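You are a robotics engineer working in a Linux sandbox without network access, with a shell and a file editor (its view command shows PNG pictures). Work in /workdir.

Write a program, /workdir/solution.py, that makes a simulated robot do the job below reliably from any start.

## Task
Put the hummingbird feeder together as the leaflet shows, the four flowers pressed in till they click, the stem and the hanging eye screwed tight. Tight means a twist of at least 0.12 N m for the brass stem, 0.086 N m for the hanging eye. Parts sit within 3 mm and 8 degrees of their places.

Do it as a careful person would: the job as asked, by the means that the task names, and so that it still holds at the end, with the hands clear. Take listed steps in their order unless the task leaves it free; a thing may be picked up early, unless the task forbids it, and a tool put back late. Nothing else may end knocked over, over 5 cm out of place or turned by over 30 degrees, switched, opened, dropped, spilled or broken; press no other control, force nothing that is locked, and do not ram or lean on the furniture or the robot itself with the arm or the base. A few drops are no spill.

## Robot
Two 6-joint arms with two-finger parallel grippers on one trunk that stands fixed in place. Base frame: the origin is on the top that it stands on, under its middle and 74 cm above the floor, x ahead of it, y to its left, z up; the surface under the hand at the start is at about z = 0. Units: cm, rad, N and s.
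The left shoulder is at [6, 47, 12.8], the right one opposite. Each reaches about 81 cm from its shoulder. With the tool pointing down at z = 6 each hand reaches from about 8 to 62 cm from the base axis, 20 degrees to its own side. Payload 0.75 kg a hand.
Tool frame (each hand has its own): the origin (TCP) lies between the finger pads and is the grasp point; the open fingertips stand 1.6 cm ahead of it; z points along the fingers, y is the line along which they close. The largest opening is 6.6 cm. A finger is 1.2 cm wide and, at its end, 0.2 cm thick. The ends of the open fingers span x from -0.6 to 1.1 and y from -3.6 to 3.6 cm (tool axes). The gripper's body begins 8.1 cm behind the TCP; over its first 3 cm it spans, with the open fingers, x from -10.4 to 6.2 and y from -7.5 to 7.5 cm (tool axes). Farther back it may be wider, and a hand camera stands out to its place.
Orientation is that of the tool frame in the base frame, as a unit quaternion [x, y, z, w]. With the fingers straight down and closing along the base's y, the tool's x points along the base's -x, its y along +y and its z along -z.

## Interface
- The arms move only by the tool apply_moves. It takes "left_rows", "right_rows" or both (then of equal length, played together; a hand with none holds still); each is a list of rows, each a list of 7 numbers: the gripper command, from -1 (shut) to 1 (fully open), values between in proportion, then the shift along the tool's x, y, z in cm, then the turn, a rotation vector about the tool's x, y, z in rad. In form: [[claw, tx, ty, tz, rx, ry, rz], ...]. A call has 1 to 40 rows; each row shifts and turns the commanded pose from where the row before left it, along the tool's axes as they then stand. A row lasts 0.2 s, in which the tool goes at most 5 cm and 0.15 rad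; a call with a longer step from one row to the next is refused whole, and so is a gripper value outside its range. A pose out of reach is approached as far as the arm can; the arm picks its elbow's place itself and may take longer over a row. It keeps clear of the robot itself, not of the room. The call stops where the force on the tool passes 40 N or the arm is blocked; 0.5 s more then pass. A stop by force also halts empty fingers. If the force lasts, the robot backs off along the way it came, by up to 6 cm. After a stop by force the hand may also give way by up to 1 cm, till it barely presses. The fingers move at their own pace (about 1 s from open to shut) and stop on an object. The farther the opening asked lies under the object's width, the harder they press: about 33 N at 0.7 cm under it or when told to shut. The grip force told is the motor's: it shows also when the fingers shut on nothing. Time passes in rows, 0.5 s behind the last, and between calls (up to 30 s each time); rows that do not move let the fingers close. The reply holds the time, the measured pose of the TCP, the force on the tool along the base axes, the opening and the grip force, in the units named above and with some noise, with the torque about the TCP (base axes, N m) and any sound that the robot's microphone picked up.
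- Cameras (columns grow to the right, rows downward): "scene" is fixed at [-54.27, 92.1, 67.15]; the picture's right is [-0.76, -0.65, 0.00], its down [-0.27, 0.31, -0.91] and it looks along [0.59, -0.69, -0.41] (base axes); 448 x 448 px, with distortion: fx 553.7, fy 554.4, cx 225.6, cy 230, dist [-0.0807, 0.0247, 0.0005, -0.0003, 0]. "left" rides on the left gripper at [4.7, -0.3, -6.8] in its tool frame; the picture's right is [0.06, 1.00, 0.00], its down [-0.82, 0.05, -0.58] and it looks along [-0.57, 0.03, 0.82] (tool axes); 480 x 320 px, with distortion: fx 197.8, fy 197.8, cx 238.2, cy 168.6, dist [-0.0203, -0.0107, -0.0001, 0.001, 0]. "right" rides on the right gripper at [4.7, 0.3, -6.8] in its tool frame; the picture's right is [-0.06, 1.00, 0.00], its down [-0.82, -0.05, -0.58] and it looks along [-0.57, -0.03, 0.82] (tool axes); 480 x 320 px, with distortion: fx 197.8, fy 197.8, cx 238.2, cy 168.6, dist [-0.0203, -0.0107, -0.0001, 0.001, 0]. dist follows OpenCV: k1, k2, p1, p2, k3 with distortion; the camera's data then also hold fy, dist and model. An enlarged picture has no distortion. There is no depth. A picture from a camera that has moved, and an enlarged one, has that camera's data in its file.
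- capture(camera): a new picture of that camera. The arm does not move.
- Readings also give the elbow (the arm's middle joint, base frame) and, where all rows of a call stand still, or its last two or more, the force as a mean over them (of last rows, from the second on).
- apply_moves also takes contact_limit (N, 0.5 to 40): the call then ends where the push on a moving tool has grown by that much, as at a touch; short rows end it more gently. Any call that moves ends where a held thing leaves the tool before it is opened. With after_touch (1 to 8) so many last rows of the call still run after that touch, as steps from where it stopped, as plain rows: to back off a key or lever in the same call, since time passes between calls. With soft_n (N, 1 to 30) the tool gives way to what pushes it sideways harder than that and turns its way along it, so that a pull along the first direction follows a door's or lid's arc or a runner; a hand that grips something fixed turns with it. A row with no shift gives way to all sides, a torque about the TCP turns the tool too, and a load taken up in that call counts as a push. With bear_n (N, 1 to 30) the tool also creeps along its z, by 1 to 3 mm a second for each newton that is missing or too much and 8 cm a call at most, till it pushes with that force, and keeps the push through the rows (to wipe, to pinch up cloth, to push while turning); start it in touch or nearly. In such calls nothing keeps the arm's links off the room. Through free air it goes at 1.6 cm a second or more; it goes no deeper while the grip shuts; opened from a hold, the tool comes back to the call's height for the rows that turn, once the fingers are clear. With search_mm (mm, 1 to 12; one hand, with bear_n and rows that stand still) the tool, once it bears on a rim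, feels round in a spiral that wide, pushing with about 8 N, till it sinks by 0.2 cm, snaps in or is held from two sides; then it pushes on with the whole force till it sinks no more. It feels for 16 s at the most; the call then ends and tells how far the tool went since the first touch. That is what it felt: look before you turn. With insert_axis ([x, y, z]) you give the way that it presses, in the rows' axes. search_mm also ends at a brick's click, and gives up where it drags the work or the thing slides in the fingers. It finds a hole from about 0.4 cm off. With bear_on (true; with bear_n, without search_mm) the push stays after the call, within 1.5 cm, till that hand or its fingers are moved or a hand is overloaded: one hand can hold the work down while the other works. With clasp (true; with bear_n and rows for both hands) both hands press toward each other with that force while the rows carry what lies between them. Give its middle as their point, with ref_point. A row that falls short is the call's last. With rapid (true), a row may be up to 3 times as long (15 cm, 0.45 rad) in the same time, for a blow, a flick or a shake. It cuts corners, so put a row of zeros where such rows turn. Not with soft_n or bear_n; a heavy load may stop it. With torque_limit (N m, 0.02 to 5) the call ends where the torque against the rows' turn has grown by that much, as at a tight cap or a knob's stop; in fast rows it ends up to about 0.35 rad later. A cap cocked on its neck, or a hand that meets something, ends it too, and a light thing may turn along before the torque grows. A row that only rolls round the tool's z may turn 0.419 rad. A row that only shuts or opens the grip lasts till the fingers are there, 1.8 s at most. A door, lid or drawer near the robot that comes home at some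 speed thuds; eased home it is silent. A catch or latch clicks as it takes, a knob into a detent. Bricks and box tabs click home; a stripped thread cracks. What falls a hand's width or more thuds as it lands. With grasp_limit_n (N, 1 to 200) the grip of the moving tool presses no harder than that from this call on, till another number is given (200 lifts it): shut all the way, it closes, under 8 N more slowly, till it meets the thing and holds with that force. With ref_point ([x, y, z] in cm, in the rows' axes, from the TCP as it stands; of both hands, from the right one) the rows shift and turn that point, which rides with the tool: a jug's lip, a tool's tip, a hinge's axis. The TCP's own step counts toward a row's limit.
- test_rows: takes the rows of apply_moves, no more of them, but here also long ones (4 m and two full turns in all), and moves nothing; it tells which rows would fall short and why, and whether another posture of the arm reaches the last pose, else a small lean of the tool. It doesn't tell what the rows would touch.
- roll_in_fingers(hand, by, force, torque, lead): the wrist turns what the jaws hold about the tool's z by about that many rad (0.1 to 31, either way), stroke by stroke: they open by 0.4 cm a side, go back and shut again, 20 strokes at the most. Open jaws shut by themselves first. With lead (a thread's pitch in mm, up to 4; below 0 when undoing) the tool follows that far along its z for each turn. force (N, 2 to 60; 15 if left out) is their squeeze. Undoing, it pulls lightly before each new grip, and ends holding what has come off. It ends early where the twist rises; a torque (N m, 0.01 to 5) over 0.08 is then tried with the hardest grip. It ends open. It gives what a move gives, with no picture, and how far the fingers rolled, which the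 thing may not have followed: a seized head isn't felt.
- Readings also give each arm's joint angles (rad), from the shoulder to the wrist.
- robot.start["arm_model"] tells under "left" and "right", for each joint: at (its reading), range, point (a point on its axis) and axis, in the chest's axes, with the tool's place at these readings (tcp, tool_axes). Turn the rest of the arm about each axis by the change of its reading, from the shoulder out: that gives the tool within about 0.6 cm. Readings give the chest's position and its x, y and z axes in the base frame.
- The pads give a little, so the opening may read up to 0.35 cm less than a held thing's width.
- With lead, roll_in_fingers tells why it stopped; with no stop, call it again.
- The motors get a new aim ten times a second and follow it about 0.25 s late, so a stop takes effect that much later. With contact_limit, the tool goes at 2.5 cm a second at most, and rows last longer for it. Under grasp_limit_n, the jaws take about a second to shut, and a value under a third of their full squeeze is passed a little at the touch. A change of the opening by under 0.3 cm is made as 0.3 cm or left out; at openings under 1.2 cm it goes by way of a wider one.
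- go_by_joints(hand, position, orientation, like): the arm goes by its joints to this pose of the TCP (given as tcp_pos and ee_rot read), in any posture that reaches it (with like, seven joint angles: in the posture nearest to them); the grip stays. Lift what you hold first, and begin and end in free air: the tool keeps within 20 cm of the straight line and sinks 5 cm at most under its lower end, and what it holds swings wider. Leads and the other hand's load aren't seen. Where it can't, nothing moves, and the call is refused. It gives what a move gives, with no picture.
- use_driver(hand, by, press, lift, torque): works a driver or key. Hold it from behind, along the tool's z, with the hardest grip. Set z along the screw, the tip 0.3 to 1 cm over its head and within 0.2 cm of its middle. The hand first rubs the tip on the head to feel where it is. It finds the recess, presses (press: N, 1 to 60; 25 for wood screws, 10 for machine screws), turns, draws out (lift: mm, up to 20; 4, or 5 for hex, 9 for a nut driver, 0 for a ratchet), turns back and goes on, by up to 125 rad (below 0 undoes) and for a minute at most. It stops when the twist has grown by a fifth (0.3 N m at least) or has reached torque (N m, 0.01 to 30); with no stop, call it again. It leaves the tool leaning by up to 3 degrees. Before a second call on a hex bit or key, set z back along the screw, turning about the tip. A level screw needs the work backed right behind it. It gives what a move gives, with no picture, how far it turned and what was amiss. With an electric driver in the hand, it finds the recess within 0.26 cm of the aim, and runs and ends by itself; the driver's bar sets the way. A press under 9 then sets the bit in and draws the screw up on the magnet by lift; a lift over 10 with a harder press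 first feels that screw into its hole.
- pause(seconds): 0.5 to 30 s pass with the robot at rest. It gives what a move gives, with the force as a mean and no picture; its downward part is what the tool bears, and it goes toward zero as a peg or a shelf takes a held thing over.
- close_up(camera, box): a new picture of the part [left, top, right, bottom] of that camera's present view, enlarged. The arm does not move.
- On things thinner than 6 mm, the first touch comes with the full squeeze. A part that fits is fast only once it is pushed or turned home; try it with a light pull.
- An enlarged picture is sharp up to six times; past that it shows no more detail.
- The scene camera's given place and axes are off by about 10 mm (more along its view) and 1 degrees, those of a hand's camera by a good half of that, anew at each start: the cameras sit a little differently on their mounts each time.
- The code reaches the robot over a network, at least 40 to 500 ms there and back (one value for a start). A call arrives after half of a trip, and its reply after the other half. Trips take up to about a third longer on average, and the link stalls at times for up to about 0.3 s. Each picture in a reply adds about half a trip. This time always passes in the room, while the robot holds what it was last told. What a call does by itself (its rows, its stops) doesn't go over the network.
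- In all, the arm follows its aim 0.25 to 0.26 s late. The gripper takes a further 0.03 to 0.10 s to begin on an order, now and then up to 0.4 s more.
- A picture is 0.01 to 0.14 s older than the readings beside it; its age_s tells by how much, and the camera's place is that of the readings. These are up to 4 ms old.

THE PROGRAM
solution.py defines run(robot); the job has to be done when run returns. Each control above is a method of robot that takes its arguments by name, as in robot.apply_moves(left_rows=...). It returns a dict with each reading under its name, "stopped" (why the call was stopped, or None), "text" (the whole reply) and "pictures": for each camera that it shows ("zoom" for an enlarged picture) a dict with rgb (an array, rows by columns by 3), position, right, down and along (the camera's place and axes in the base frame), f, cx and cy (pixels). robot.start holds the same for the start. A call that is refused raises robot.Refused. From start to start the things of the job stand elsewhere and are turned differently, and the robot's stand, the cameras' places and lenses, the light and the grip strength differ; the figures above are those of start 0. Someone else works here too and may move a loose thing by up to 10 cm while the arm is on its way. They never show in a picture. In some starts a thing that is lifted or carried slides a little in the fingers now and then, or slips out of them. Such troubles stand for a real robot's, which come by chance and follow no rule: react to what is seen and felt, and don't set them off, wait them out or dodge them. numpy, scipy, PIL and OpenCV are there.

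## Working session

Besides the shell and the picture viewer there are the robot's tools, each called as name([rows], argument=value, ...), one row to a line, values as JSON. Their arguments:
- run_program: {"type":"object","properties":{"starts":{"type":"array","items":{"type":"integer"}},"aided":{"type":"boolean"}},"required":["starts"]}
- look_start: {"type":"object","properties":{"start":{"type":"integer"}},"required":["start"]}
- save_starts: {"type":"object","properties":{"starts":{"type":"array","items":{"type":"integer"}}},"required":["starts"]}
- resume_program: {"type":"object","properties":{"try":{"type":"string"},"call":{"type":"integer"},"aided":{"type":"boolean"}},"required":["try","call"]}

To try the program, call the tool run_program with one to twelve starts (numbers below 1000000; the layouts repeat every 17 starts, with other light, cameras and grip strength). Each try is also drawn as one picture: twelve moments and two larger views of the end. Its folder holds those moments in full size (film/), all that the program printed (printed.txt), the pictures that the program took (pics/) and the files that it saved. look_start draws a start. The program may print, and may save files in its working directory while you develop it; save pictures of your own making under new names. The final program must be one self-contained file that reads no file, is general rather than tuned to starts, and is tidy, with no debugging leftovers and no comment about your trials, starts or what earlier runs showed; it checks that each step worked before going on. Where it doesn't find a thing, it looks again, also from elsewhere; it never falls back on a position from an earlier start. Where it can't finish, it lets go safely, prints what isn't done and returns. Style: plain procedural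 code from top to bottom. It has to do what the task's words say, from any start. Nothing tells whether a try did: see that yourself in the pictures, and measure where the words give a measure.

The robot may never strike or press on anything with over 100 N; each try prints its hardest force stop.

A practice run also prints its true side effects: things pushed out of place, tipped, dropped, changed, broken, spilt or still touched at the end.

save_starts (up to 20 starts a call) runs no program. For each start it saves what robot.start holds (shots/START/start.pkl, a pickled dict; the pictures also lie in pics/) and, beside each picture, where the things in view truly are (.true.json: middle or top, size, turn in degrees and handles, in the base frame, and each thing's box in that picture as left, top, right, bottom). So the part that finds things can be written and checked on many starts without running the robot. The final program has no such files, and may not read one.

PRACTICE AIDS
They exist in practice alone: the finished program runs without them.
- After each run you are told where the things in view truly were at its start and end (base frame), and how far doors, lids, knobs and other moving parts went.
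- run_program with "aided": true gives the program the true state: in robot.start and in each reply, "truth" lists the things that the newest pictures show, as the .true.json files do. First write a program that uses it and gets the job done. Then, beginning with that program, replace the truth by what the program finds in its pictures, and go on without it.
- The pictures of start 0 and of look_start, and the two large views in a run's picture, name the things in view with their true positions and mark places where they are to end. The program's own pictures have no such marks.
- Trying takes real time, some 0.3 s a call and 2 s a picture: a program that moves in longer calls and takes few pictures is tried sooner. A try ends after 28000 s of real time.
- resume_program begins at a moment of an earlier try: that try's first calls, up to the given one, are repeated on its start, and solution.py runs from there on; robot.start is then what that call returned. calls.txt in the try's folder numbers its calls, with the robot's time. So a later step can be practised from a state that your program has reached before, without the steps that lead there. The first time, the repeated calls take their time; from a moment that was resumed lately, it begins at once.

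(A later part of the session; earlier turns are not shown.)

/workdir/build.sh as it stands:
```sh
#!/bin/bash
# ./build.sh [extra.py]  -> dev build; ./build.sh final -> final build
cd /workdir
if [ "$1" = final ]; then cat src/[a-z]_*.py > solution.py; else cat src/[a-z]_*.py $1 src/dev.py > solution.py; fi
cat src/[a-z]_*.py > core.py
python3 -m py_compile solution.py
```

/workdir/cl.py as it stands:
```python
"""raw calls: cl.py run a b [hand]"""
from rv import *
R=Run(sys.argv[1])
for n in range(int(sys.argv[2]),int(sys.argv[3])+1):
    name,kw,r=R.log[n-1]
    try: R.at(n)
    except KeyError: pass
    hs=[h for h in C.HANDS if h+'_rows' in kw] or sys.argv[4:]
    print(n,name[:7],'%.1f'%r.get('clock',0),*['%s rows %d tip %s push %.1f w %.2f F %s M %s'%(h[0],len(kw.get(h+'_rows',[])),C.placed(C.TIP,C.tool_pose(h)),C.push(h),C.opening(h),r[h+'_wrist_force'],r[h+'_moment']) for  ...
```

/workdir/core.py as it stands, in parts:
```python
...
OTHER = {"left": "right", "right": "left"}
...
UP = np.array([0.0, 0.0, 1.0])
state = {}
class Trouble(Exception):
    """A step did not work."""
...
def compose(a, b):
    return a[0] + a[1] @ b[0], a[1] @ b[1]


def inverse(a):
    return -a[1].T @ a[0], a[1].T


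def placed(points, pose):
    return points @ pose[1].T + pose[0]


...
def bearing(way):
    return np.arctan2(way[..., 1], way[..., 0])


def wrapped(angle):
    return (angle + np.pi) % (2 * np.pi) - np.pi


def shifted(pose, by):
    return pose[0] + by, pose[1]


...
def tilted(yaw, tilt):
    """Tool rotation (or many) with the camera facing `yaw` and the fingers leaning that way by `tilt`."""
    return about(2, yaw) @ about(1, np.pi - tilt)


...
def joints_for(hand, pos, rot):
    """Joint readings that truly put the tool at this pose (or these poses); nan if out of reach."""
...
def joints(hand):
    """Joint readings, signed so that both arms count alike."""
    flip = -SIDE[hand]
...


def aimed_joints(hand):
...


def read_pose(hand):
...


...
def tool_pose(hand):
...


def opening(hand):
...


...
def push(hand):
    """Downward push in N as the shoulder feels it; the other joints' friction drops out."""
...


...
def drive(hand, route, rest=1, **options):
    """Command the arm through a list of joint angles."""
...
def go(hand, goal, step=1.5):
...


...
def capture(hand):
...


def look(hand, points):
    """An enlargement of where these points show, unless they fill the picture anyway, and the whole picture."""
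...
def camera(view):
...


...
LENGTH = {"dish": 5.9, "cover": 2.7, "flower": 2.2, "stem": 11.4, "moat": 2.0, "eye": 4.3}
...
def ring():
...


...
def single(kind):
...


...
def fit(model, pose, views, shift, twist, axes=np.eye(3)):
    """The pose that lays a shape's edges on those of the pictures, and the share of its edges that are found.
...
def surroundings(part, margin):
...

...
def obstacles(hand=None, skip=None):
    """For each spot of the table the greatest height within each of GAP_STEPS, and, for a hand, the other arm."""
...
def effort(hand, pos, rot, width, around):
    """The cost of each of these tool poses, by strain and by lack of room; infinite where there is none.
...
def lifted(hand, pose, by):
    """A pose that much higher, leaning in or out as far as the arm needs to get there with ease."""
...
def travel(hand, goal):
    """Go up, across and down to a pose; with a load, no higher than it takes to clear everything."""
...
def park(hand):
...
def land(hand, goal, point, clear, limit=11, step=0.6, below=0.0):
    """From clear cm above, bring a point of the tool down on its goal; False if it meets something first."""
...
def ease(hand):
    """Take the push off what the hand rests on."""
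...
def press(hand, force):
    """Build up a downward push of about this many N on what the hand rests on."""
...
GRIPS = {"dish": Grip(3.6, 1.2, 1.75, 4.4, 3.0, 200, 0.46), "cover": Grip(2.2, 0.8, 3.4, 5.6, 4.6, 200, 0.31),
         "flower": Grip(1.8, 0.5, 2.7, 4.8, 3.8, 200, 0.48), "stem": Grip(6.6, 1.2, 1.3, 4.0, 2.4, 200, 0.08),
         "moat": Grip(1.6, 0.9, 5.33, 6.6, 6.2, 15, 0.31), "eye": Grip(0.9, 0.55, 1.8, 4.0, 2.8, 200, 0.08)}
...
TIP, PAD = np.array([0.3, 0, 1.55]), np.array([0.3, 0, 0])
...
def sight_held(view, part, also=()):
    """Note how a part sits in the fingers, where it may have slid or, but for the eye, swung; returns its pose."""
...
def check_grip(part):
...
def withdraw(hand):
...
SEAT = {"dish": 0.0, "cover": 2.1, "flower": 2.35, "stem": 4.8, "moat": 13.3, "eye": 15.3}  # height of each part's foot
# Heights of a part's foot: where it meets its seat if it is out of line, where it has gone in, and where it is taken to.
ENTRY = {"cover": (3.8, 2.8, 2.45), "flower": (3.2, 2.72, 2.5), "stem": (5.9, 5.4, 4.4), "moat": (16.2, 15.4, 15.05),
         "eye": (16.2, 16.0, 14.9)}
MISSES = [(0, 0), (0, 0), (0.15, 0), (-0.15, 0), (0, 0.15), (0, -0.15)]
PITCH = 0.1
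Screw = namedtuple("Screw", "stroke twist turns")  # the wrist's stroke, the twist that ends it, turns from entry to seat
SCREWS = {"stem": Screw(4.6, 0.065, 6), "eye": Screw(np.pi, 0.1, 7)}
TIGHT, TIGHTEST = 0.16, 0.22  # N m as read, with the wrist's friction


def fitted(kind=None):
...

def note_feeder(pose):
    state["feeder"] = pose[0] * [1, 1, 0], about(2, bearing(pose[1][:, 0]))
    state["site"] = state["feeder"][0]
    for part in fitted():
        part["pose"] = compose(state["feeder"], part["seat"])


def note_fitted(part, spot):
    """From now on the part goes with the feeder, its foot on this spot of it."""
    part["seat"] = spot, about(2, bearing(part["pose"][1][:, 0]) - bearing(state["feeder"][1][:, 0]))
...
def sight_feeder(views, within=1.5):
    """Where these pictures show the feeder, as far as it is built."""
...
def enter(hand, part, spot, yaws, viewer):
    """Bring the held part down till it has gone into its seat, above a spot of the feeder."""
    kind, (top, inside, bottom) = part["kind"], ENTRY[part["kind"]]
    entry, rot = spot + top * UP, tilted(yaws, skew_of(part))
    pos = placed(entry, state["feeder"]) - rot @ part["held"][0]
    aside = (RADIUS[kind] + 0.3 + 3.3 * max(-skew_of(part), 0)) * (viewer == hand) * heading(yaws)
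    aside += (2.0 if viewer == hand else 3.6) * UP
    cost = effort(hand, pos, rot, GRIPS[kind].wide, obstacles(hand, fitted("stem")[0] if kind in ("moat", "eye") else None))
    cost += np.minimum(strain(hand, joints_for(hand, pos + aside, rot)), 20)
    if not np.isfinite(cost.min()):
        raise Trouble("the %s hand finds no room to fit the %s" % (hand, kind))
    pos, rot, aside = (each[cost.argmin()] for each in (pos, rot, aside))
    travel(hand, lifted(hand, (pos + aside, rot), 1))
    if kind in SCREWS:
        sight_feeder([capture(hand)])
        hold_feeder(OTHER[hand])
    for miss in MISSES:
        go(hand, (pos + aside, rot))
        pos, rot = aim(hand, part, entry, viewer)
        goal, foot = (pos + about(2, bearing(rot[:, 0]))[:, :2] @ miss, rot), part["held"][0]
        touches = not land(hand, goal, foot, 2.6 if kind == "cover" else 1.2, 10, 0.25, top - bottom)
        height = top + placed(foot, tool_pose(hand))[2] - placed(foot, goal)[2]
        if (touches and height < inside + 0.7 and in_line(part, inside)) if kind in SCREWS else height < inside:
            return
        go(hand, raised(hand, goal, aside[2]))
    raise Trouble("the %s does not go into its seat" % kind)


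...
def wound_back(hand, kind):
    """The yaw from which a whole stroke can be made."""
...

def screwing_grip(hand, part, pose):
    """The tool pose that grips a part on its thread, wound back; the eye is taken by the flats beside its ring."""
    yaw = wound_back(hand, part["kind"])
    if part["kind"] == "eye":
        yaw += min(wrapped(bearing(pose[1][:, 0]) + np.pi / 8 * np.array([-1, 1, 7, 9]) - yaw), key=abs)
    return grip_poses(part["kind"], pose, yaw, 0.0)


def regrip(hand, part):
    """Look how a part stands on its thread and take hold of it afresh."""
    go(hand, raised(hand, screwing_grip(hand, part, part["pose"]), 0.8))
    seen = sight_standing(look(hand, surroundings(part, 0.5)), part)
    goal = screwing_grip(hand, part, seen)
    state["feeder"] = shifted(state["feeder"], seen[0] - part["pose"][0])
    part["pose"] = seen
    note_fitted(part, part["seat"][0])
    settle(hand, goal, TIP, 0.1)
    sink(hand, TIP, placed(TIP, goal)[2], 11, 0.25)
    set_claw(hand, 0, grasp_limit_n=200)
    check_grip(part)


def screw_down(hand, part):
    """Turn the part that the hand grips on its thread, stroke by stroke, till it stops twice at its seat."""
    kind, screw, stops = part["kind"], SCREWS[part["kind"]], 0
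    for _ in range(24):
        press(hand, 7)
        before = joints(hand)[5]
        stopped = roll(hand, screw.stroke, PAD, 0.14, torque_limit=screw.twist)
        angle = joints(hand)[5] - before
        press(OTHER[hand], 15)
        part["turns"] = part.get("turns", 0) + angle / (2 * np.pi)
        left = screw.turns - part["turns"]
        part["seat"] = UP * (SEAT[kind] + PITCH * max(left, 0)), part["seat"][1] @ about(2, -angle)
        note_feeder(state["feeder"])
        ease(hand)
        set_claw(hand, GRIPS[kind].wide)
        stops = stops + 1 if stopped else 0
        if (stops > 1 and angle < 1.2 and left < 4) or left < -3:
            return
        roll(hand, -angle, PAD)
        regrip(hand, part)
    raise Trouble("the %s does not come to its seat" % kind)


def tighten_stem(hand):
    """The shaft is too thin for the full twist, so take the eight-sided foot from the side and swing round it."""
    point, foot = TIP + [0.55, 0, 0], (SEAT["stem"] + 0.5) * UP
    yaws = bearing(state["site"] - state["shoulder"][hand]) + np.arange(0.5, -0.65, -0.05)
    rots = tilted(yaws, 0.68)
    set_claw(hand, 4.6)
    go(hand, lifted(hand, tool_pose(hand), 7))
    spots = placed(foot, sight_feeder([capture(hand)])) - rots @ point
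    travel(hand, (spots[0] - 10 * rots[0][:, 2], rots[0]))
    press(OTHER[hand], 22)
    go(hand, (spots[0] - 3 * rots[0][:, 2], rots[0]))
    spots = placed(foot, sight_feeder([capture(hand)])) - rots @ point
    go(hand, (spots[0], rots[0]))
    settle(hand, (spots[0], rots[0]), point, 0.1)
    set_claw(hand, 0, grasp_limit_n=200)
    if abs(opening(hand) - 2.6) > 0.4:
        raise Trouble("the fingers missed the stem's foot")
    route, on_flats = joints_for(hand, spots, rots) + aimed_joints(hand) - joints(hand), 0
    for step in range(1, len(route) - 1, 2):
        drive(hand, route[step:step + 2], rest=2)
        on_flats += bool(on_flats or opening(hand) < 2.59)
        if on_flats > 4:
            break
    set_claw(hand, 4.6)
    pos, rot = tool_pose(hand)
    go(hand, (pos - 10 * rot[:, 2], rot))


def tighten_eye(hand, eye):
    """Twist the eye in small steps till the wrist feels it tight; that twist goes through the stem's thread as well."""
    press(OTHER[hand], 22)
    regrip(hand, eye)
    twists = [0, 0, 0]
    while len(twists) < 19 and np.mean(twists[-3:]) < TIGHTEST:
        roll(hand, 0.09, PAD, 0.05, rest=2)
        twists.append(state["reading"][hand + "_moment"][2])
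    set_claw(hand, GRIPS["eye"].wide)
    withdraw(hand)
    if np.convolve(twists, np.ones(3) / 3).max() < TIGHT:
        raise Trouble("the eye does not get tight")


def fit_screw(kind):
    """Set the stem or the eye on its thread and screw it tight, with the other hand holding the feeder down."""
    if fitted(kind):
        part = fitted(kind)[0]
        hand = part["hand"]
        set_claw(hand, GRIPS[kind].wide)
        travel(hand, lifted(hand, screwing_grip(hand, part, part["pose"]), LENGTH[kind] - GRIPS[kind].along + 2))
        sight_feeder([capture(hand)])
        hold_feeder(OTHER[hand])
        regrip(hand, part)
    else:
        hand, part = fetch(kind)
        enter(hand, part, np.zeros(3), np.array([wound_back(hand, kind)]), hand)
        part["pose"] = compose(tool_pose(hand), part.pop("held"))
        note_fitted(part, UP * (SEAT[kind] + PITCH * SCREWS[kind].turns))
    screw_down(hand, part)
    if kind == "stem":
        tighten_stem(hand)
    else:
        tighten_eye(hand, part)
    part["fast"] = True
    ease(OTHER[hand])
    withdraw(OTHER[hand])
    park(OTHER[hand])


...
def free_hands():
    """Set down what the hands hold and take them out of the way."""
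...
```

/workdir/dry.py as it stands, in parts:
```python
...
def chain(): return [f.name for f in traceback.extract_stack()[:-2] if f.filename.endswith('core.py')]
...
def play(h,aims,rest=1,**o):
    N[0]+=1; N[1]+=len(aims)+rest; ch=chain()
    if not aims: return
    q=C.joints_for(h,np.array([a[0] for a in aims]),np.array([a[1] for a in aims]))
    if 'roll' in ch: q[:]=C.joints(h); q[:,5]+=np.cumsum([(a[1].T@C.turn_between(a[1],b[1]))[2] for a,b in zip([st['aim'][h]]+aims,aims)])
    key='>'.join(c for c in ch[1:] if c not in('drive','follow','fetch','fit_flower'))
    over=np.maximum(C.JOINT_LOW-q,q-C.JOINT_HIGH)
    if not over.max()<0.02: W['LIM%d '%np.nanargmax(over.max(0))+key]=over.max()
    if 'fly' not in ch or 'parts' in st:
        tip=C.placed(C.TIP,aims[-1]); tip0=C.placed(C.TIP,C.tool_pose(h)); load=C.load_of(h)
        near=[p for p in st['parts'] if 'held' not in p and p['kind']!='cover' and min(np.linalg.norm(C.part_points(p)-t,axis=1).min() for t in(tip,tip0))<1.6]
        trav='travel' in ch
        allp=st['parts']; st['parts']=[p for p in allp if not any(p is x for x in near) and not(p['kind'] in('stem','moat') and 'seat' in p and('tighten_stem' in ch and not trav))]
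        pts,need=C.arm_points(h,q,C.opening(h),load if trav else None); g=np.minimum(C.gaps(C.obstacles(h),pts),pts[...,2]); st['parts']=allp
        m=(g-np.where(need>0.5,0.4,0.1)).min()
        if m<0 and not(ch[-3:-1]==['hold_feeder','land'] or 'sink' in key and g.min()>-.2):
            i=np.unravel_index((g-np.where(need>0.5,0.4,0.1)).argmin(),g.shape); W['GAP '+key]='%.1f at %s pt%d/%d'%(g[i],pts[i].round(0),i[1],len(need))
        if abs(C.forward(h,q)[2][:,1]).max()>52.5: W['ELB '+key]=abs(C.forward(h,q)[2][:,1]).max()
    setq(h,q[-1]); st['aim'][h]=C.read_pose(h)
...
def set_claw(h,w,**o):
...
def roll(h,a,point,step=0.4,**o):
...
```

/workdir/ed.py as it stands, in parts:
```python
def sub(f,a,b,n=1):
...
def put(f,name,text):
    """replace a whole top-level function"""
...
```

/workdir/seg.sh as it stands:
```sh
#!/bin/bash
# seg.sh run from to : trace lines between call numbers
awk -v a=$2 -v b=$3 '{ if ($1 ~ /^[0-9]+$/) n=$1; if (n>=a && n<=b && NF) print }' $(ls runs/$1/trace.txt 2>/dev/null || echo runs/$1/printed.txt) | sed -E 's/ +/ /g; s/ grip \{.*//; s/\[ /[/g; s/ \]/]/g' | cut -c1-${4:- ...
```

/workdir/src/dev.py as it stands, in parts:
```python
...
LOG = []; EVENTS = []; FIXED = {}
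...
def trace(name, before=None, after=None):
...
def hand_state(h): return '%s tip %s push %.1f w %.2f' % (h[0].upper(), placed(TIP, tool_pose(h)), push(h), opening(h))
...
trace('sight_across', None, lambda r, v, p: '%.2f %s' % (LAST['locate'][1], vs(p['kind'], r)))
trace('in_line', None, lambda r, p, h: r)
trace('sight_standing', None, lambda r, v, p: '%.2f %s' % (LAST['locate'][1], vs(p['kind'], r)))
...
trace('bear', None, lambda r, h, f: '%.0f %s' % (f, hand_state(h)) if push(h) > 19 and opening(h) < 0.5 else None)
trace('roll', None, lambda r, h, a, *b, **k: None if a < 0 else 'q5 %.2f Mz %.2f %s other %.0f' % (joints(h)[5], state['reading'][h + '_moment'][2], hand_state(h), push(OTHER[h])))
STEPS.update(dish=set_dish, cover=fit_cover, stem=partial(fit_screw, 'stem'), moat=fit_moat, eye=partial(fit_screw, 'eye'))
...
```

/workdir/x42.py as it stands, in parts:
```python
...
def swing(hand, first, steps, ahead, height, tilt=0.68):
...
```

```bash
cd /workdir && cp -r src src_old_035 && cat > e1.py <<'E'
from ed import *
sub('j_','''ENTRY = {"cover": (3.8, 2.8, 2.45), "flower": (3.2, 2.72, 2.5), "stem": (5.9, 5.4, 4.4), "moat": (16.2, 15.4, 15.05),
         "eye": (16.2, 16.0, 14.9)}''','''ENTRY = {"cover": (3.8, 2.8, 2.45), "flower": (3.2, 2.72, 2.5), "stem": (5.9, 5.45, 4.4), "moat": (16.2, 15.4, 15.05),
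         "eye": (16.2, 14.9, 14.9)}''')
sub('j_','''Screw = namedtuple("Screw", "stroke twist turns")  # the wrist's stroke, the twist that ends it, turns from entry to seat
SCREWS = {"stem": Screw(4.6, 0.065, 6), "eye": Screw(np.pi, 0.1, 7)}
TIGHT, TIGHTEST = 0.16, 0.22  # N m as read, with the wrist's friction
''','''# The wrist's stroke, the twist that ends it, the turns from entry to seat, and how far up the part
# the fingertips are for screwing and how far apart.
Screw = namedtuple("Screw", "stroke twist turns tips width")
SCREWS = {"stem": Screw(4.6, 0.065, 6, 5.4, 1.3), "eye": Screw(np.pi, 0.1, 7, 1.9, 0.45)}
TIGHT, TIGHTEST = 0.17, 0.22  # N m as the wrist reads it; its own friction adds about 0.03
''')
sub('j_','''    note_feeder(pose)
    return pose


def watch''','''    note_feeder(pose)
    for moat in fitted("moat"):
        if moat.get("fast"):  # it shows best where the stem's top is
            seat = compose(pose, moat["seat"])
            pose = shifted(pose, fit(single("moat"), seat, views, [0.3, 0.3, 0.1], 0.02)[0][0] - seat[0])
    return pose


def watch''')
sub('j_','''        if (touches and height < inside + 0.7 and in_line(part, inside)) if kind in SCREWS else height < inside:
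''','''        if (touches and (height < inside or in_line(part, height))) if kind in SCREWS else height < inside:
''')
put('j_','in_line','''
def on_thread(kind, turns):
    """Where a screwed part's foot is on the feeder after so many turns."""
    return UP * (SEAT[kind] + PITCH * max(SCREWS[kind].turns - turns, 0))


def in_line(part, felt):
    """Whether the held stem or eye, whose foot is felt to rest at this height, stands at the start of its thread."""
    height = on_thread(part["kind"], 0)[2]
    if felt > height + 0.7:
        return False
    views = look(part["hand"], surroundings(part, 1.5))
    seen = sight_held(views[0], part)
    foot, lens = placed(np.array([seen[0], camera(views[0])[0]]), inverse(sight_feeder(views)))
    return np.linalg.norm((lens + (foot - lens) * (height - lens[2]) / (foot[2] - lens[2]))[:2]) < 0.3
''')
put('j_','screwing_grip','''
def screwing_grip(hand, part, pose):
    """The tool pose that grips a part on its thread, wound back; the eye is taken by the faces of its ring."""
    yaw = wound_back(hand, part["kind"])
    if part["kind"] == "eye":
        yaw += wrapped(2 * (bearing(pose[1][:, 0]) - yaw + 0.4)) / 2 - 0.4
    return placed(SCREWS[part["kind"]].tips * UP, pose) - tilted(yaw, 0.0) @ TIP, tilted(yaw, 0.0)
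''')
sub('j_','''    set_claw(hand, 0, grasp_limit_n=200)
    check_grip(part)


def screw_down''','''    set_claw(hand, 0, grasp_limit_n=200)
    if abs(opening(hand) / SCREWS[part["kind"]].width - 1) > 0.6:
        raise Trouble("the fingers missed the %s" % part["kind"])


def screw_down''')
sub('j_','roll(hand, screw.stroke, PAD, 0.14','roll(hand, min(screw.stroke, 2.8 - before), PAD, 0.14')
sub('j_','''part["seat"] = UP * (SEAT[kind] + PITCH * max(left, 0)), part''','''part["seat"] = on_thread(kind, part["turns"]), part''')
sub('j_','note_fitted(part, UP * (SEAT[kind] + PITCH * SCREWS[kind].turns))','note_fitted(part, on_thread(kind, 0))')
put('j_','tighten_stem','''
def twist(hand):
    """The torque in N m with which the wrist rolls."""
    return -state["reading"][hand + "_moment"] @ read_pose(hand)[1][:, 2]


def swing_round(hand, point, yaws):
    """Grip the stem's foot with a point of the fingers and go through these yaws; True if the wrist feels it tight."""
    foot, rots = (SEAT["stem"] + 0.3) * UP, tilted(yaws, SIDE_TILT)
    go(hand, (placed(foot, state["feeder"]) - rots[0] @ (point + 3 * UP), rots[0]))
    press(OTHER[hand], 22)
    spots = placed(foot, sight_feeder([capture(hand)])) - rots @ point
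    land(hand, (spots[0], rots[0]), point, 1.2, 11, 0.3)
    set_claw(hand, 0, grasp_limit_n=200)
    twists = [0]
    for q in (joints_for(hand, spots, rots) + aimed_joints(hand) - joints(hand))[1:]:
        if abs(opening(hand) - 2.65) > 0.25 or sum(twists[-2:]) > 3.2 * TIGHTEST:
            break
        drive(hand, [q])
        twists.append(-twist(hand))
    set_claw(hand, 4.6)
    pos, rot = tool_pose(hand)
    go(hand, (pos - 3 * rot[:, 2], rot))
    return np.convolve(twists, [0.5, 0.5]).max() > 1.5 * TIGHT


def tighten_stem(hand, stem):
    """The shaft is too thin for the full twist, so take the eight-sided foot from the side and swing round it."""
    point, yaws = TIP + [0.55, 0, 0], bearing(state["site"] - state["shoulder"][hand]) + np.arange(0.8, -1.5, -0.08)
    set_claw(hand, 4.6)
    go(hand, lifted(hand, tool_pose(hand), 7))
    rots = tilted(yaws, SIDE_TILT)
    spots = placed((SEAT["stem"] + 0.3) * UP, sight_feeder([capture(hand)])) - rots @ point
    cost = np.convolve(effort(hand, spots, rots, 4.6, obstacles(hand, stem)), np.ones(12) / 12, "valid")
    first = np.argmin(cost + 0.1 * abs(np.arange(len(cost)) - 10))
    if not np.isfinite(cost[first]):
        raise Trouble("the %s hand finds no room at the stem's foot" % hand)
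    travel(hand, (spots[first] - 10 * rots[first][:, 2], rots[first]))
    tight = any(swing_round(hand, point, yaws[first:first + 12]) for _ in range(3))
    pos, rot = tool_pose(hand)
    go(hand, (pos - 7 * rot[:, 2], rot))
    if not tight:
        raise Trouble("the stem does not get tight")
''')
put('j_','tighten_eye','''
def tighten_eye(hand, eye):
    """Twist the eye in small steps till the wrist feels it tight; that twist goes through the stem's thread as well."""
    press(OTHER[hand], 22)
    regrip(hand, eye)
    press(hand, 9)
    twists = [0]
    while len(twists) < 40 and sum(twists[-4:]) < 4 * TIGHTEST:
        roll(hand, 0.049, PAD)
        twists.append(twist(hand))
    ease(hand)
    set_claw(hand, GRIPS["eye"].wide)
    withdraw(hand)
    if np.convolve(twists, np.ones(4)).max() < 4 * TIGHT:
        raise Trouble("the eye does not get tight")
''')
sub('j_','''    return -state["reading"][hand + "_moment"] @ read_pose(hand)[1][:, 2]''','''    return -read_pose(hand)[1][:, 2] @ state["reading"][hand + "_moment"]''')
sub('j_','twists.append(-twist(hand))','twists.append(twist(hand))')
sub('j_','''        tighten_stem(hand)
''','''        tighten_stem(hand, part)
''')
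sub('j_','''TIGHT, TIGHTEST =''','''SIDE_TILT = 0.6  # at which the gripper's body passes the stem's top
TIGHT, TIGHTEST =''')
sub('j_','''lifted(hand, screwing_grip(hand, part, part["pose"]), LENGTH[kind] - GRIPS[kind].along + 2))''','''lifted(hand, screwing_grip(hand, part, part["pose"]), LENGTH[kind] - SCREWS[kind].tips + 1))''')
sub('dev',"trace('in_line', None, lambda r, p, h: r)","""trace('in_line', None, lambda r, p, h: '%s felt %.2f' % (r, h))
trace('swing_round', lambda h, p, y: '%.2f' % (y[0] - bearing(state['site'] - state['shoulder'][h])), lambda r, *a: r)
trace('twist', None, lambda r, h: '%.2f %s other %.0f' % (r, hand_state(h), push(OTHER[h])))""")
sub('dev',"None if a < 0 else 'q5","None if a < 0.1 else 'q5")
E
python3 e1.py && ./build.sh && cat dry.py | head -60
```

```text
"""dry run with perfect arms and perception: dry.py [layouts]"""
from off import *
import time, copy, traceback
S=pickle.load(open('stock.pkl','rb')); st=C.state; W={}; N=[0,0]; V='-v' in sys.argv
def chain(): return [f.name for f in traceback.extract_stack()[:-2] if f.filename.endswith('core.py')]
def setq(h,q):
    flip=-C.SIDE[h]; st['reading'][h+'_joint angles']=np.insert(q*[flip,1,1,flip,1,flip],2,0); st['reading'][h+'_tcp_pos']=C.forward(h,q)[0]
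def play(h,aims,rest=1,**o):
    N[0]+=1; N[1]+=len(aims)+rest; ch=chain()
    if not aims: return
    q=C.joints_for(h,np.array([a[0] for a in aims]),np.array([a[1] for a in aims]))
    if 'roll' in ch: q[:]=C.joints(h); q[:,5]+=np.cumsum([(a[1].T@C.turn_between(a[1],b[1]))[2] for a,b in zip([st['aim'][h]]+aims,aims)])
    key='>'.join(c for c in ch[1:] if c not in('drive','follow','fetch','fit_flower'))
    over=np.maximum(C.JOINT_LOW-q,q-C.JOINT_HIGH)
    if not over.max()<0.02: W['LIM%d '%np.nanargmax(over.max(0))+key]=over.max()
    if 'fly' not in ch or 'parts' in st:
        tip=C.placed(C.TIP,aims[-1]); tip0=C.placed(C.TIP,C.tool_pose(h)); load=C.load_of(h)
        near=[p for p in st['parts'] if 'held' not in p and p['kind']!='cover' and min(np.linalg.norm(C.part_points(p)-t,axis=1).min() for t in(tip,tip0))<1.6]
        trav='travel' in ch
        allp=st['parts']; st['parts']=[p for p in allp if not any(p is x for x in near) and not(p['kind'] in('stem','moat') and 'seat' in p and('tighten_stem' in ch and not trav))]
        pts,need=C.arm_points(h,q,C.opening(h),load if trav else None); g=np.minimum(C.gaps(C.obstacles(h),pts),pts[...,2]); st['parts']=allp
        m=(g-np.where(need>0.5,0.4,0.1)).min()
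        if m<0 and not(ch[-3:-1]==['hold_feeder','land'] or 'sink' in key and g.min()>-.2):
            i=np.unravel_index((g-np.where(need>0.5,0.4,0.1)).argmin(),g.shape); W['GAP '+key]='%.1f at %s pt%d/%d'%(g[i],pts[i].round(0),i[1],len(need))
        if abs(C.forward(h,q)[2][:,1]).max()>52.5: W['ELB '+key]=abs(C.forward(h,q)[2][:,1]).max()
    setq(h,q[-1]); st['aim'][h]=C.read_pose(h)
def sink(h,point,height,limit,step=0):
    ch=chain(); who=[c for c in ch if c not in('land',)][-1]
    stop={'put_down':1.2,'hold_feeder':1.5,'press_flower':1.0,'fit_cover':0.85,'fit_moat':1.0,'enter':1.05*('fit_screw' in ch)}.get(who,0)
    p=C.landing(h,point,height+stop); setq(h,C.joints_for(h,*p)); st['aim'][h]=C.read_pose(h); N[0]+=5
    return not stop
def settle(h,goal,point,within=0):
    q=C.joints_for(h,*goal); d=C.placed(point,C.tool_pose(h))[2]-C.placed(point,goal)[2]; q[1]-=d/C.reach_of(h,goal[0]); C.drive(h,[q]); N[0]+=3
def set_claw(h,w,**o):
    st['claw'][h]=w; ch=chain(); N[0]+=1
    if w==0 and 'grasp_limit_n' in o:
        tip=C.placed(C.TIP,C.tool_pose(h)); p=min(st['parts'],key=lambda p:np.linalg.norm(C.placed(C.GRIPS[p['kind']].along*C.UP,p['pose'])-tip)); w=2.55 if 'tighten_stem' in ch else C.GRIPS[p['kind']].width
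    st['reading'][h+'_grip_width']=w
roll0=C.roll
def roll(h,a,point,step=0.4,**o):
    if 'torque_limit' in o:
        p=[p for p in C.fitted() if p['kind'] in C.SCREWS and not p.get('fast')][0]; left=(C.SCREWS[p['kind']].turns-0.2-p.get('turns',0))*2*np.pi
        if left<a: roll0(h,max(left,0.3),point,step); return 'torque'
    return roll0(h,a,point,step,**o)
def pic(*a): N[0]+=2; return [None]
def held(v,p,*a): return C.compose(C.tool_pose(p['hand']),p['held'])
def let_go0(h,p,f=C.let_go):
    f(h,p)
C.__dict__.update(play=play,sink=sink,settle=settle,set_claw=set_claw,roll=roll,capture=pic,look=pic,identify=pic,with_lag=lambda h,r,l:r,push=lambda h:0,press=lambda *a:0,
  bear=lambda *a:st['heard'].append('snap'),sight_standing=lambda v,p:p['pose'],sight_held=held,sight_across=held,sight_feeder=lambda v,w=0:st['feeder'],look_around=C.survey,calibrate=lambda v:0,in_line=lambda p,h:True)
take0=C.take; LOG=[]
def take(p):
    t=np.degrees(C.tipped(p['pose'])); r=take0(p); LOG.append('%s%s%s%s'%(r[0][0].upper(),p['kind'][0],'%.0f'%t if t>10 else '','' if r[1] else '!')); return r
C.take=take
for s in [int(a) for a in sys.argv[1:] if a.isdigit()] or range(17):
    D=pickle.load(open(path(s),'rb')); start={k:copy.deepcopy(v) for k,v in D['start'].items()}; t0=time.time(); W.clear(); LOG.clear(); N[:]=0,0
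    for h in C.HANDS: start[h+'_moment']=[0,0,0.25]
    def stock(v):
        st.update(copy.deepcopy({k:v for k,v in S[s].items() if k not in('errors','shoulder')}))
        if 'mod' in globals(): mod()
```

```bash
cd /workdir && cat > e2.py <<'E'
from ed import *
put('j_','swing_round','''
def swing_round(hand, point, yaws):
    """Grip the stem's foot with a point of the fingers and go through these yaws. True if the stem is tight:
    the wrist feels it, or the foot's corners pry the jaws open."""
    rots = tilted(yaws, SIDE_TILT)
    go(hand, (placed(FOOT_GRIP, state["feeder"]) - rots[0] @ (point + 3 * UP), rots[0]))
    press(OTHER[hand], 22)
    spots = placed(FOOT_GRIP, sight_feeder([capture(hand)])) - rots @ point
    land(hand, (spots[0], rots[0]), point, 1.2, 11, 0.3)
    set_claw(hand, 0, grasp_limit_n=200)
    twists, least, tight = [0], opening(hand), False
    for q in (joints_for(hand, spots, rots) + aimed_joints(hand) - joints(hand))[1:]:
        if not tight and abs(opening(hand) - FOOT_FLATS) < 0.3:
            drive(hand, [q])
            twists, least = [twists[-1], twist(hand)], min(least, opening(hand))
            tight = np.mean(twists) > FOOT_TIGHT or (abs(least - FOOT_FLATS) < 0.05 and opening(hand) > least + 0.06)
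    set_claw(hand, 4.6)
    pos, rot = tool_pose(hand)
    go(hand, (pos - 3 * rot[:, 2], rot))
    return tight
''')
sub('j_','placed((SEAT["stem"] + 0.3) * UP, sight_feeder','placed(FOOT_GRIP, sight_feeder')
sub('j_','''SIDE_TILT = 0.6  # at which the gripper's body passes the stem's top
TIGHT, TIGHTEST = 0.17, 0.22  # N m as the wrist reads it; its own friction adds about 0.03
''','''FOOT_GRIP, FOOT_FLATS = (SEAT["stem"] + 0.3) * UP, 2.55  # where the stem's foot is gripped, and its width
SIDE_TILT = 0.6  # at which the gripper's body passes the stem's top
TIGHT, TIGHTEST, FOOT_TIGHT = 0.17, 0.22, 0.35  # N m as the wrist reads them; its own friction adds about 0.03
''')
sub('/workdir/dry.py',"w=2.55 if 'tighten_stem' in ch else C.GRIPS","w=2.55 if 'tighten_stem' in ch else C.SCREWS[p['kind']].width if 'regrip' in ch else C.GRIPS")
sub('/workdir/dry.py',"in_line=lambda p,h:True)","in_line=lambda p,h:True,twist=lambda h:0.3 if 'tighten_eye' in chain() else 0.4*(N[0]%11>8))\nswing0=C.swing_round\ndef swing(h,p,y):\n    LOG.append('sw%.1f'%(y[0]-C.bearing(st['site']-st['shoulder'][h]))); swing0(h,p,y); return True\nC.swing_round=swing")
E
python3 e2.py && ./build.sh && timeout 570 python3 dry.py 2>&1 | cut -c1-220
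```

```text
-- 0 The feeder is put together.
   site [18.5  2. ] calls [1066, 3009] 31s Rf Lm179! Ld Lc Rf Rf Rf Rf179! Rf53 Rs sw-0.1 Lm84! Lm Re89! Re
-- 1 The feeder is put together.
   site [20.  0.] calls [915, 2493] 20s Rd Lc Rf Rf Rf Rf Rs sw-0.2 Rm Re100! Re
-- 2 The feeder is put together.
   site [20. -0.] calls [986, 2752] 26s Ld Lc Rf Rf Rf Rf180! Rf53 Rs sw-0.2 Rm Re101! Re104! Re
-- 3 The feeder is put together.
   site [20.  0.] calls [915, 2331] 20s Ld Lc Rf Rf Rf Rf Rs sw-0.2 Rm Re98! Re
-- 4 The feeder is put together.
   site [20. -0.] calls [947, 2432] 23s Lf Ld Lc Lf Rf Rf Lf Rs sw-0.2 Rm Re85! Re
-- 5 The feeder is put together.
   site [20.  0.] calls [917, 2458] 20s Ld Lc Rf Rf Rf Rf Rs sw-0.2 Lm Re101! Re
-- 6 The feeder is put together.
   site [20.   0.5] calls [919, 2398] 20s Ld Lc Rf Rf Rf Lf Rs sw-0.2 Rm Re97! Re
-- 7 The feeder is put together.
   site [20.  1.] calls [998, 2799] 25s Lm179! Ld Lc Rf Lf Rf Rf55 Rs sw-0.2 Lm84! Lm Re100! Re
-- 8 The feeder is put together.
   site [22.03  2.58] calls [848, 2252] 17s Lc Rf Rf Lf Rf Rs sw0.0 Lm Re
-- 9 The feeder is put together.
   site [18.  0.] calls [958, 2587] 22s Lf Ld Lc Rf Lf Rf Lf Rs sw-0.2 Rm Re96! Re
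-- 10 The feeder is put together.
   site [20. -0.] calls [960, 2659] 23s Rf Re107! Ld Lc Rf Rf Rf Rf Rs sw-0.2 Lm Re
-- 11 The feeder is put together.
   site [19.  1.] calls [950, 2646] 24s Ld Lc Rf Rf Rf Rf179! Rf53 Rs sw-0.2 Lm Re100! Re
-- 12 The feeder is put together.
   site [20.  1.] calls [995, 2572] 24s Lf Lf Ld Lc Lf Rf Lf Lf Rs sw-0.2 Rm Re86! Re
-- 13 The feeder is put together.
   site [20. -0.] calls [950, 2462] 23s Rd Lc Rf Rf Rf Rf Rs sw-0.2 Rm Re103! Re104! Re
-- 14 The feeder is put together.
   site [17.5  3. ] calls [978, 2831] 25s Lf81! Re88! Ld Lc Rf Rf Rf Lf Rs sw-0.1 Rm Re
-- 15 The feeder is put together.
   site [21.5  0.5] calls [949, 2637] 25s Le99! Ld Lc Rf Rf Rf Rf Rs sw-0.2 Rm Le104! Le
-- 16 The feeder is put together.
   site [18.  -0.5] calls [1027, 2869] 27s Ld Lc Rf Rf Rf Lf Rs sw-0.2 Rm179! Rm84! Rm Re109! Re104! Re
```

```bash
cd /workdir && cat > x43.py <<'E'

def experiment(robot):
    hand = 'left'; eye = fitted('eye')[0]
    regrip(hand, eye)
    screw_down(hand, eye)
    tighten_eye(hand, eye)
    eye['fast'] = True
    ease(OTHER[hand]); withdraw(OTHER[hand]); park(OTHER[hand]); free_hands()
E
python3 mkres.py 035_start15 1145 x43.py
```

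```text
19909
```

resume_program(try="035_start15", call=1145, aided=true)

```text
start 15: the program ran to its end; ended at 1755 s after 57 calls; force stops 0; side effects: hf cover is still touched; hf eye is still touched; picture: runs/043_start15/film.png
truly, at the start (base frame, cm): nectar dish middle [32.2, 6.5, 3.0], turned -84.0 degrees; feeder cover middle [24.5, 30.3, 1.4], turned 146.0 degrees; ant moat middle [45.0, -20.5, 1.0], turned 124.0 degrees; feeder flower middle [7.1, -18.1, 1.1], turned -81.0 degrees; feeder flower middle [33.0, -5.9, 1.1], turned 166.0 degrees; feeder flower middle [45.1, -1.4, 1.1], turned -83.0 degrees; feeder flower middle [10.5, -5.1, 1.1], turned -167.0 degrees; brass stem middle [29.3, -16.5, 7.3], turned 90.0 degrees; hanging eye middle [18.9, 6.6, 0.7], turned 105.0 degrees; small drying block middle [26.5, -20.5, 1.3], turned -90.0 degrees; feeder leaflet middle [61.2, -4.6, 13.3], turned -87.0 degrees
truly, at the end (base frame, cm): feeder cover middle [22.4, 1.0, 3.5], turned 180.0 degrees; ant moat middle [22.4, 0.9, 14.3], turned -138.0 degrees; feeder flower middle [22.4, -3.7, 3.4], turned -65.0 degrees; feeder flower middle [17.7, 1.0, 3.4], turned 17.0 degrees; feeder flower middle [22.4, 5.7, 3.4], turned 88.0 degrees; brass stem middle [22.4, 1.0, 10.5], turned -156.0 degrees; hanging eye middle [22.4, 1.0, 17.5], turned 153.0 degrees; small drying block middle [26.6, -20.4, 1.3], turned -90.0 degrees; feeder leaflet middle [61.2, -4.6, 13.3], turned -87.0 degrees
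57 run:2109 > main_run:2123 > experiment:2129 > tighten_eye:1868 > regrip:1794 Trouble('the fingers missed the eye')
57 calls 57 real 143 cpu 1 clock 1754.9
```

```bash
cd /workdir && ./seg.sh 043_start15 0 999 140; cat > x44.py <<'E'

def experiment(robot):
    hand = 'right'; pos, rot = tool_pose(hand)
    go(hand, (pos - 7 * rot[:, 2], rot))
    travel(hand, lifted(hand, screwing_grip(hand, fitted('stem')[0], fitted('stem')[0]['pose']), 7))
    go(hand, screwing_grip(hand, fitted('stem')[0], fitted('stem')[0]['pose']))
    tighten_stem(hand, fitted('stem')[0])
    capture(hand)
E
python3 mkres.py 035_start15 729 x44.py
```

```text
 3 1699 sight_standing: 0.79 eye [21.95 0.58 17.28] t0 | true t0 err [-0.05 0.18 -0.22]
 8 1705 sink: True gap 0.01 L tip [21.86 0.68 17.04] push -0.0 w 4.00
 9 1707 screw_down =====
 12 1708 stopped: stopped in row 4 (left hand): the torque grew by the amount asked; the commanded pose is n
 12 1710 roll: q5 -0.81 Mz -0.08 L tip [21.83 0.58 16.93] push 3.7 w 0.41 other 2
 22 1718 sight_standing: 0.78 eye [22.05 0.71 17.4] t1 | true t0 err [-0.05 0.11 -0.1]
 34 1732 sink: True gap -0.11 L tip [21.95 0.74 17.04] push -1.6 w 4.01
 37 1734 stopped: stopped in row 3 (left hand): the torque grew by the amount asked; the commanded pose is n
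 37 1736 roll: q5 -0.73 Mz -0.18 L tip [21.98 0.83 16.95] push 5.7 w 0.43 other 2
 42 1740 tighten_eye =====
 44 1742 bear: 22 R tip [18.71 -2.72 3.25] push 22.2 w 0.00
 47 1743 sight_standing: 0.78 eye [22.25 0.96 17.41] t2 | true t0 err [-0.05 0.16 -0.09]
 56 1754 sink: True gap 0.06 L tip [22.17 1.06 17.22] push -1.3 w 4.01
 57 1755 PRINT run:2109 > main_run:2123 > experiment:2129 > tighten_eye:1868 > regrip:1794 Trouble('the fingers missed the eye')
19964
```

resume_program(try="035_start15", call=729, aided=true)

```text
start 15: the program ran to its end; ended at 1176 s after 45 calls; force stops 0; side effects: hf cover is still touched; picture: runs/044_start15/film.png
truly, at the start (base frame, cm): nectar dish middle [32.2, 6.5, 3.0], turned -84.0 degrees; feeder cover middle [24.5, 30.3, 1.4], turned 146.0 degrees; ant moat middle [45.0, -20.5, 1.0], turned 124.0 degrees; feeder flower middle [7.1, -18.1, 1.1], turned -81.0 degrees; feeder flower middle [33.0, -5.9, 1.1], turned 166.0 degrees; feeder flower middle [45.1, -1.4, 1.1], turned -83.0 degrees; feeder flower middle [10.5, -5.1, 1.1], turned -167.0 degrees; brass stem middle [29.3, -16.5, 7.3], turned 90.0 degrees; hanging eye middle [18.9, 6.6, 0.7], turned 105.0 degrees; small drying block middle [26.5, -20.5, 1.3], turned -90.0 degrees; feeder leaflet middle [61.2, -4.6, 13.3], turned -87.0 degrees
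truly, at the end (base frame, cm): feeder cover middle [21.2, 0.3, 3.4], turned -173.0 degrees; ant moat middle [45.0, -20.5, 1.0], turned 124.0 degrees; feeder flower middle [21.8, -4.4, 3.4], turned -59.0 degrees; feeder flower middle [16.6, -0.2, 3.4], turned 24.0 degrees; feeder flower middle [25.9, 0.8, 3.4], turned -38.0 degrees; feeder flower middle [20.7, 5.0, 3.4], turned 95.0 degrees; brass stem middle [21.3, 0.4, 10.5], turned -137.0 degrees; hanging eye middle [15.2, 15.6, 0.7], turned -89.0 degrees; small drying block middle [26.6, -20.4, 1.3], turned -90.0 degrees; feeder leaflet middle [61.2, -4.6, 13.3], turned -87.0 degrees
45 calls 45 real 145 cpu 3 clock 1175.9
```

```bash
cd /workdir && ./seg.sh 044_start15 0 999 140
```

```text
 5 1122 tighten_stem =====
 8 1124 sight_feeder: 0.76 cover [21.35 0.6 3.38] t1 | true t0 err [-0.05 0.3 -0.02] lean [0. 0.02]
 12 1138 swing_round -0.16
 14 1141 bear: 22 L tip [24.92 4.25 3.48] push 22.1 w 0.00
 15 1141 sight_feeder: 0.61 cover [21.4 0.64 3.16] t0 | true t0 err [0. 0.44 -0.24] lean [-0. 0.01]
 29 1159 sink: True gap 0.00 R tip [21.62 1.06 5.12] push 4.0 w 4.61
 31 1161 twist: 0.04 R tip [21.61 0.97 5.] push -0.4 w 2.75 other 22
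 32 1162 twist: 0.11 R tip [21.6 0.89 5.01] push 0.1 w 2.76 other 21
 33 1163 twist: 0.22 R tip [21.64 0.89 5.01] push 1.4 w 2.76 other 22
 34 1164 twist: 0.08 R tip [21.67 0.9 5.] push -0.1 w 2.75 other 21
 35 1165 twist: -0.02 R tip [21.72 0.91 5.02] push 1.3 w 2.72 other 23
 36 1166 twist: -0.02 R tip [21.72 0.85 5.02] push -1.1 w 2.67 other 21
 37 1167 twist: -0.03 R tip [21.83 0.83 5.05] push -1.2 w 2.58 other 21
 38 1168 twist: 0.15 R tip [21.89 0.85 5.04] push -0.7 w 2.56 other 21
 39 1169 twist: 0.26 R tip [21.89 0.83 5.05] push -0.7 w 2.57 other 20
 40 1170 twist: 0.36 R tip [21.92 0.87 5.03] push -0.6 w 2.61 other 22
 41 1172 twist: 0.34 R tip [21.95 0.9 5.05] push -2.0 w 2.65 other 22
 43 1174 swing_round: True
```

```bash
cd /workdir && ls && wc -l src/* && python3 cl.py 043_start15 44 60 | cut -c1-260
```

```text
__pycache__
b1.py
b2.py
b3.py
b4.py
b5.py
build.sh
c1.py
c2.py
cal.pkl
cl.py
common.py
core.py
d1.txt
d2.txt
design.py
dry.py
e1.py
e2.py
e35.py
ed.py
errs.py
fit1.pkl
fit1.py
geterr.py
held.pkl
held2.pkl
ident.py
lag.py
lay.py
lib0.py
m1.png
m2.png
m2.py
meas.py
mkres.py
mont.py
o1.txt
o2.txt
off.py
p1.py
p2.py
pics
q1.py
q2.py
q3.py
q4.py
q5.py
q6.py
q7.py
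runs
rv.py
seg.sh
shots
sol_035.py
solution.py
src
src_old_033
src_old_034
src_old_035
src_old_035pre
start0
stock.pkl
stock_old.pkl
t1.py
t2.py
t3.py
t4.py
t5.py
t6.py
t7.py
t8.py
tab.py
tips.py
tr.py
v1.py
v2.py
v3.py
v4.py
v5.py
v5a.txt
v5b.txt
x1.py
x10.py
x11.py
x12.py
x13.py
x14.py
x15.py
x16.py
x17.py
x2.py
x3.py
x37.py
x39.py
x4.py
x40.py
x41.py
x42.py
x43.py
x44.py
x5.py
x6.py
x7.py
x8.py
x9.py
xb.sh
xlib.py
    86 src/a_head.py
   227 src/b_arm.py
   169 src/c_pictures.py
   108 src/d_shapes.py
    88 src/dev.py
   142 src/e_fitting.py
   136 src/f_calibration.py
   194 src/g_finding.py
   146 src/h_room.py
   295 src/i_handling.py
   416 src/j_assembly.py
   109 src/z_run.py
  2116 total
44 apply_m 1742.1 r rows 1 tip [18.71 -2.72  3.25] push 22.2 w 0.00 F [-2.5, -11.2, 24.4] M [0.1, -0.05, -0.09] 
45 apply_m 1743.1 l rows 2 tip [21.88  0.91 18.6 ] push -5.4 w 4.01 F [-0.2, -0.6, -6.1] M [-0.32, -0.22, 0.04] 
46 capture 0.0 
47 close_u 0.0 
48 apply_m 1745.1 l rows 4 tip [22.25  1.11 18.25] push 1.3 w 4.01 F [8.0, -19.8, 5.1] M [0.29, 0.2, -0.03] 
49 apply_m 1746.2 l rows 2 tip [22.2   1.12 18.15] push 3.4 w 4.01 F [4.7, -11.0, 5.9] M [0.34, 0.18, -0.02] 
50 apply_m 1747.2 l rows 2 tip [22.16  1.17 18.11] push -1.7 w 4.01 F [-0.9, 5.6, -3.3] M [-0.38, -0.07, -0.05] 
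51 apply_m 1748.3 l rows 2 tip [22.15  1.17 18.1 ] push 2.8 w 4.01 F [2.8, -6.7, 4.5] M [0.3, 0.18, -0.06] 
52 apply_m 1749.3 l rows 2 tip [22.14  1.17 18.08] push 1.3 w 4.01 F [1.0, 1.2, 1.9] M [0.31, 0.19, -0.04] 
53 apply_m 1750.3 l rows 2 tip [22.15  1.15 17.95] push -1.4 w 4.01 F [-3.8, 11.1, -3.5] M [-0.24, -0.02, 0.02] 
54 apply_m 1751.4 l rows 2 tip [22.17  1.14 17.85] push 1.5 w 4.01 F [-1.5, 5.5, 0.9] M [0.05, 0.08, -0.04] 
55 apply_m 1752.4 l rows 2 tip [22.18  1.08 17.31] push -3.5 w 4.01 F [-6.2, 17.4, -6.5] M [-0.33, -0.14, -0.01] 
56 apply_m 1753.5 l rows 2 tip [22.17  1.06 17.22] push -1.3 w 4.01 F [-4.3, 12.2, -2.8] M [0.05, 0.0, 0.0] 
57 apply_m 1754.9 l rows 1 tip [22.28  1.04 17.33] push 3.8 w 0.18 F [-0.9, 2.9, 3.9] M [0.22, 0.14, 0.0] Traceback (most recent call last):
  File "/workdir/cl.py", line 5, in <module>
    name,kw,r=R.log[n-1]
              ~~~~~^^^^^
IndexError: list index out of range
```

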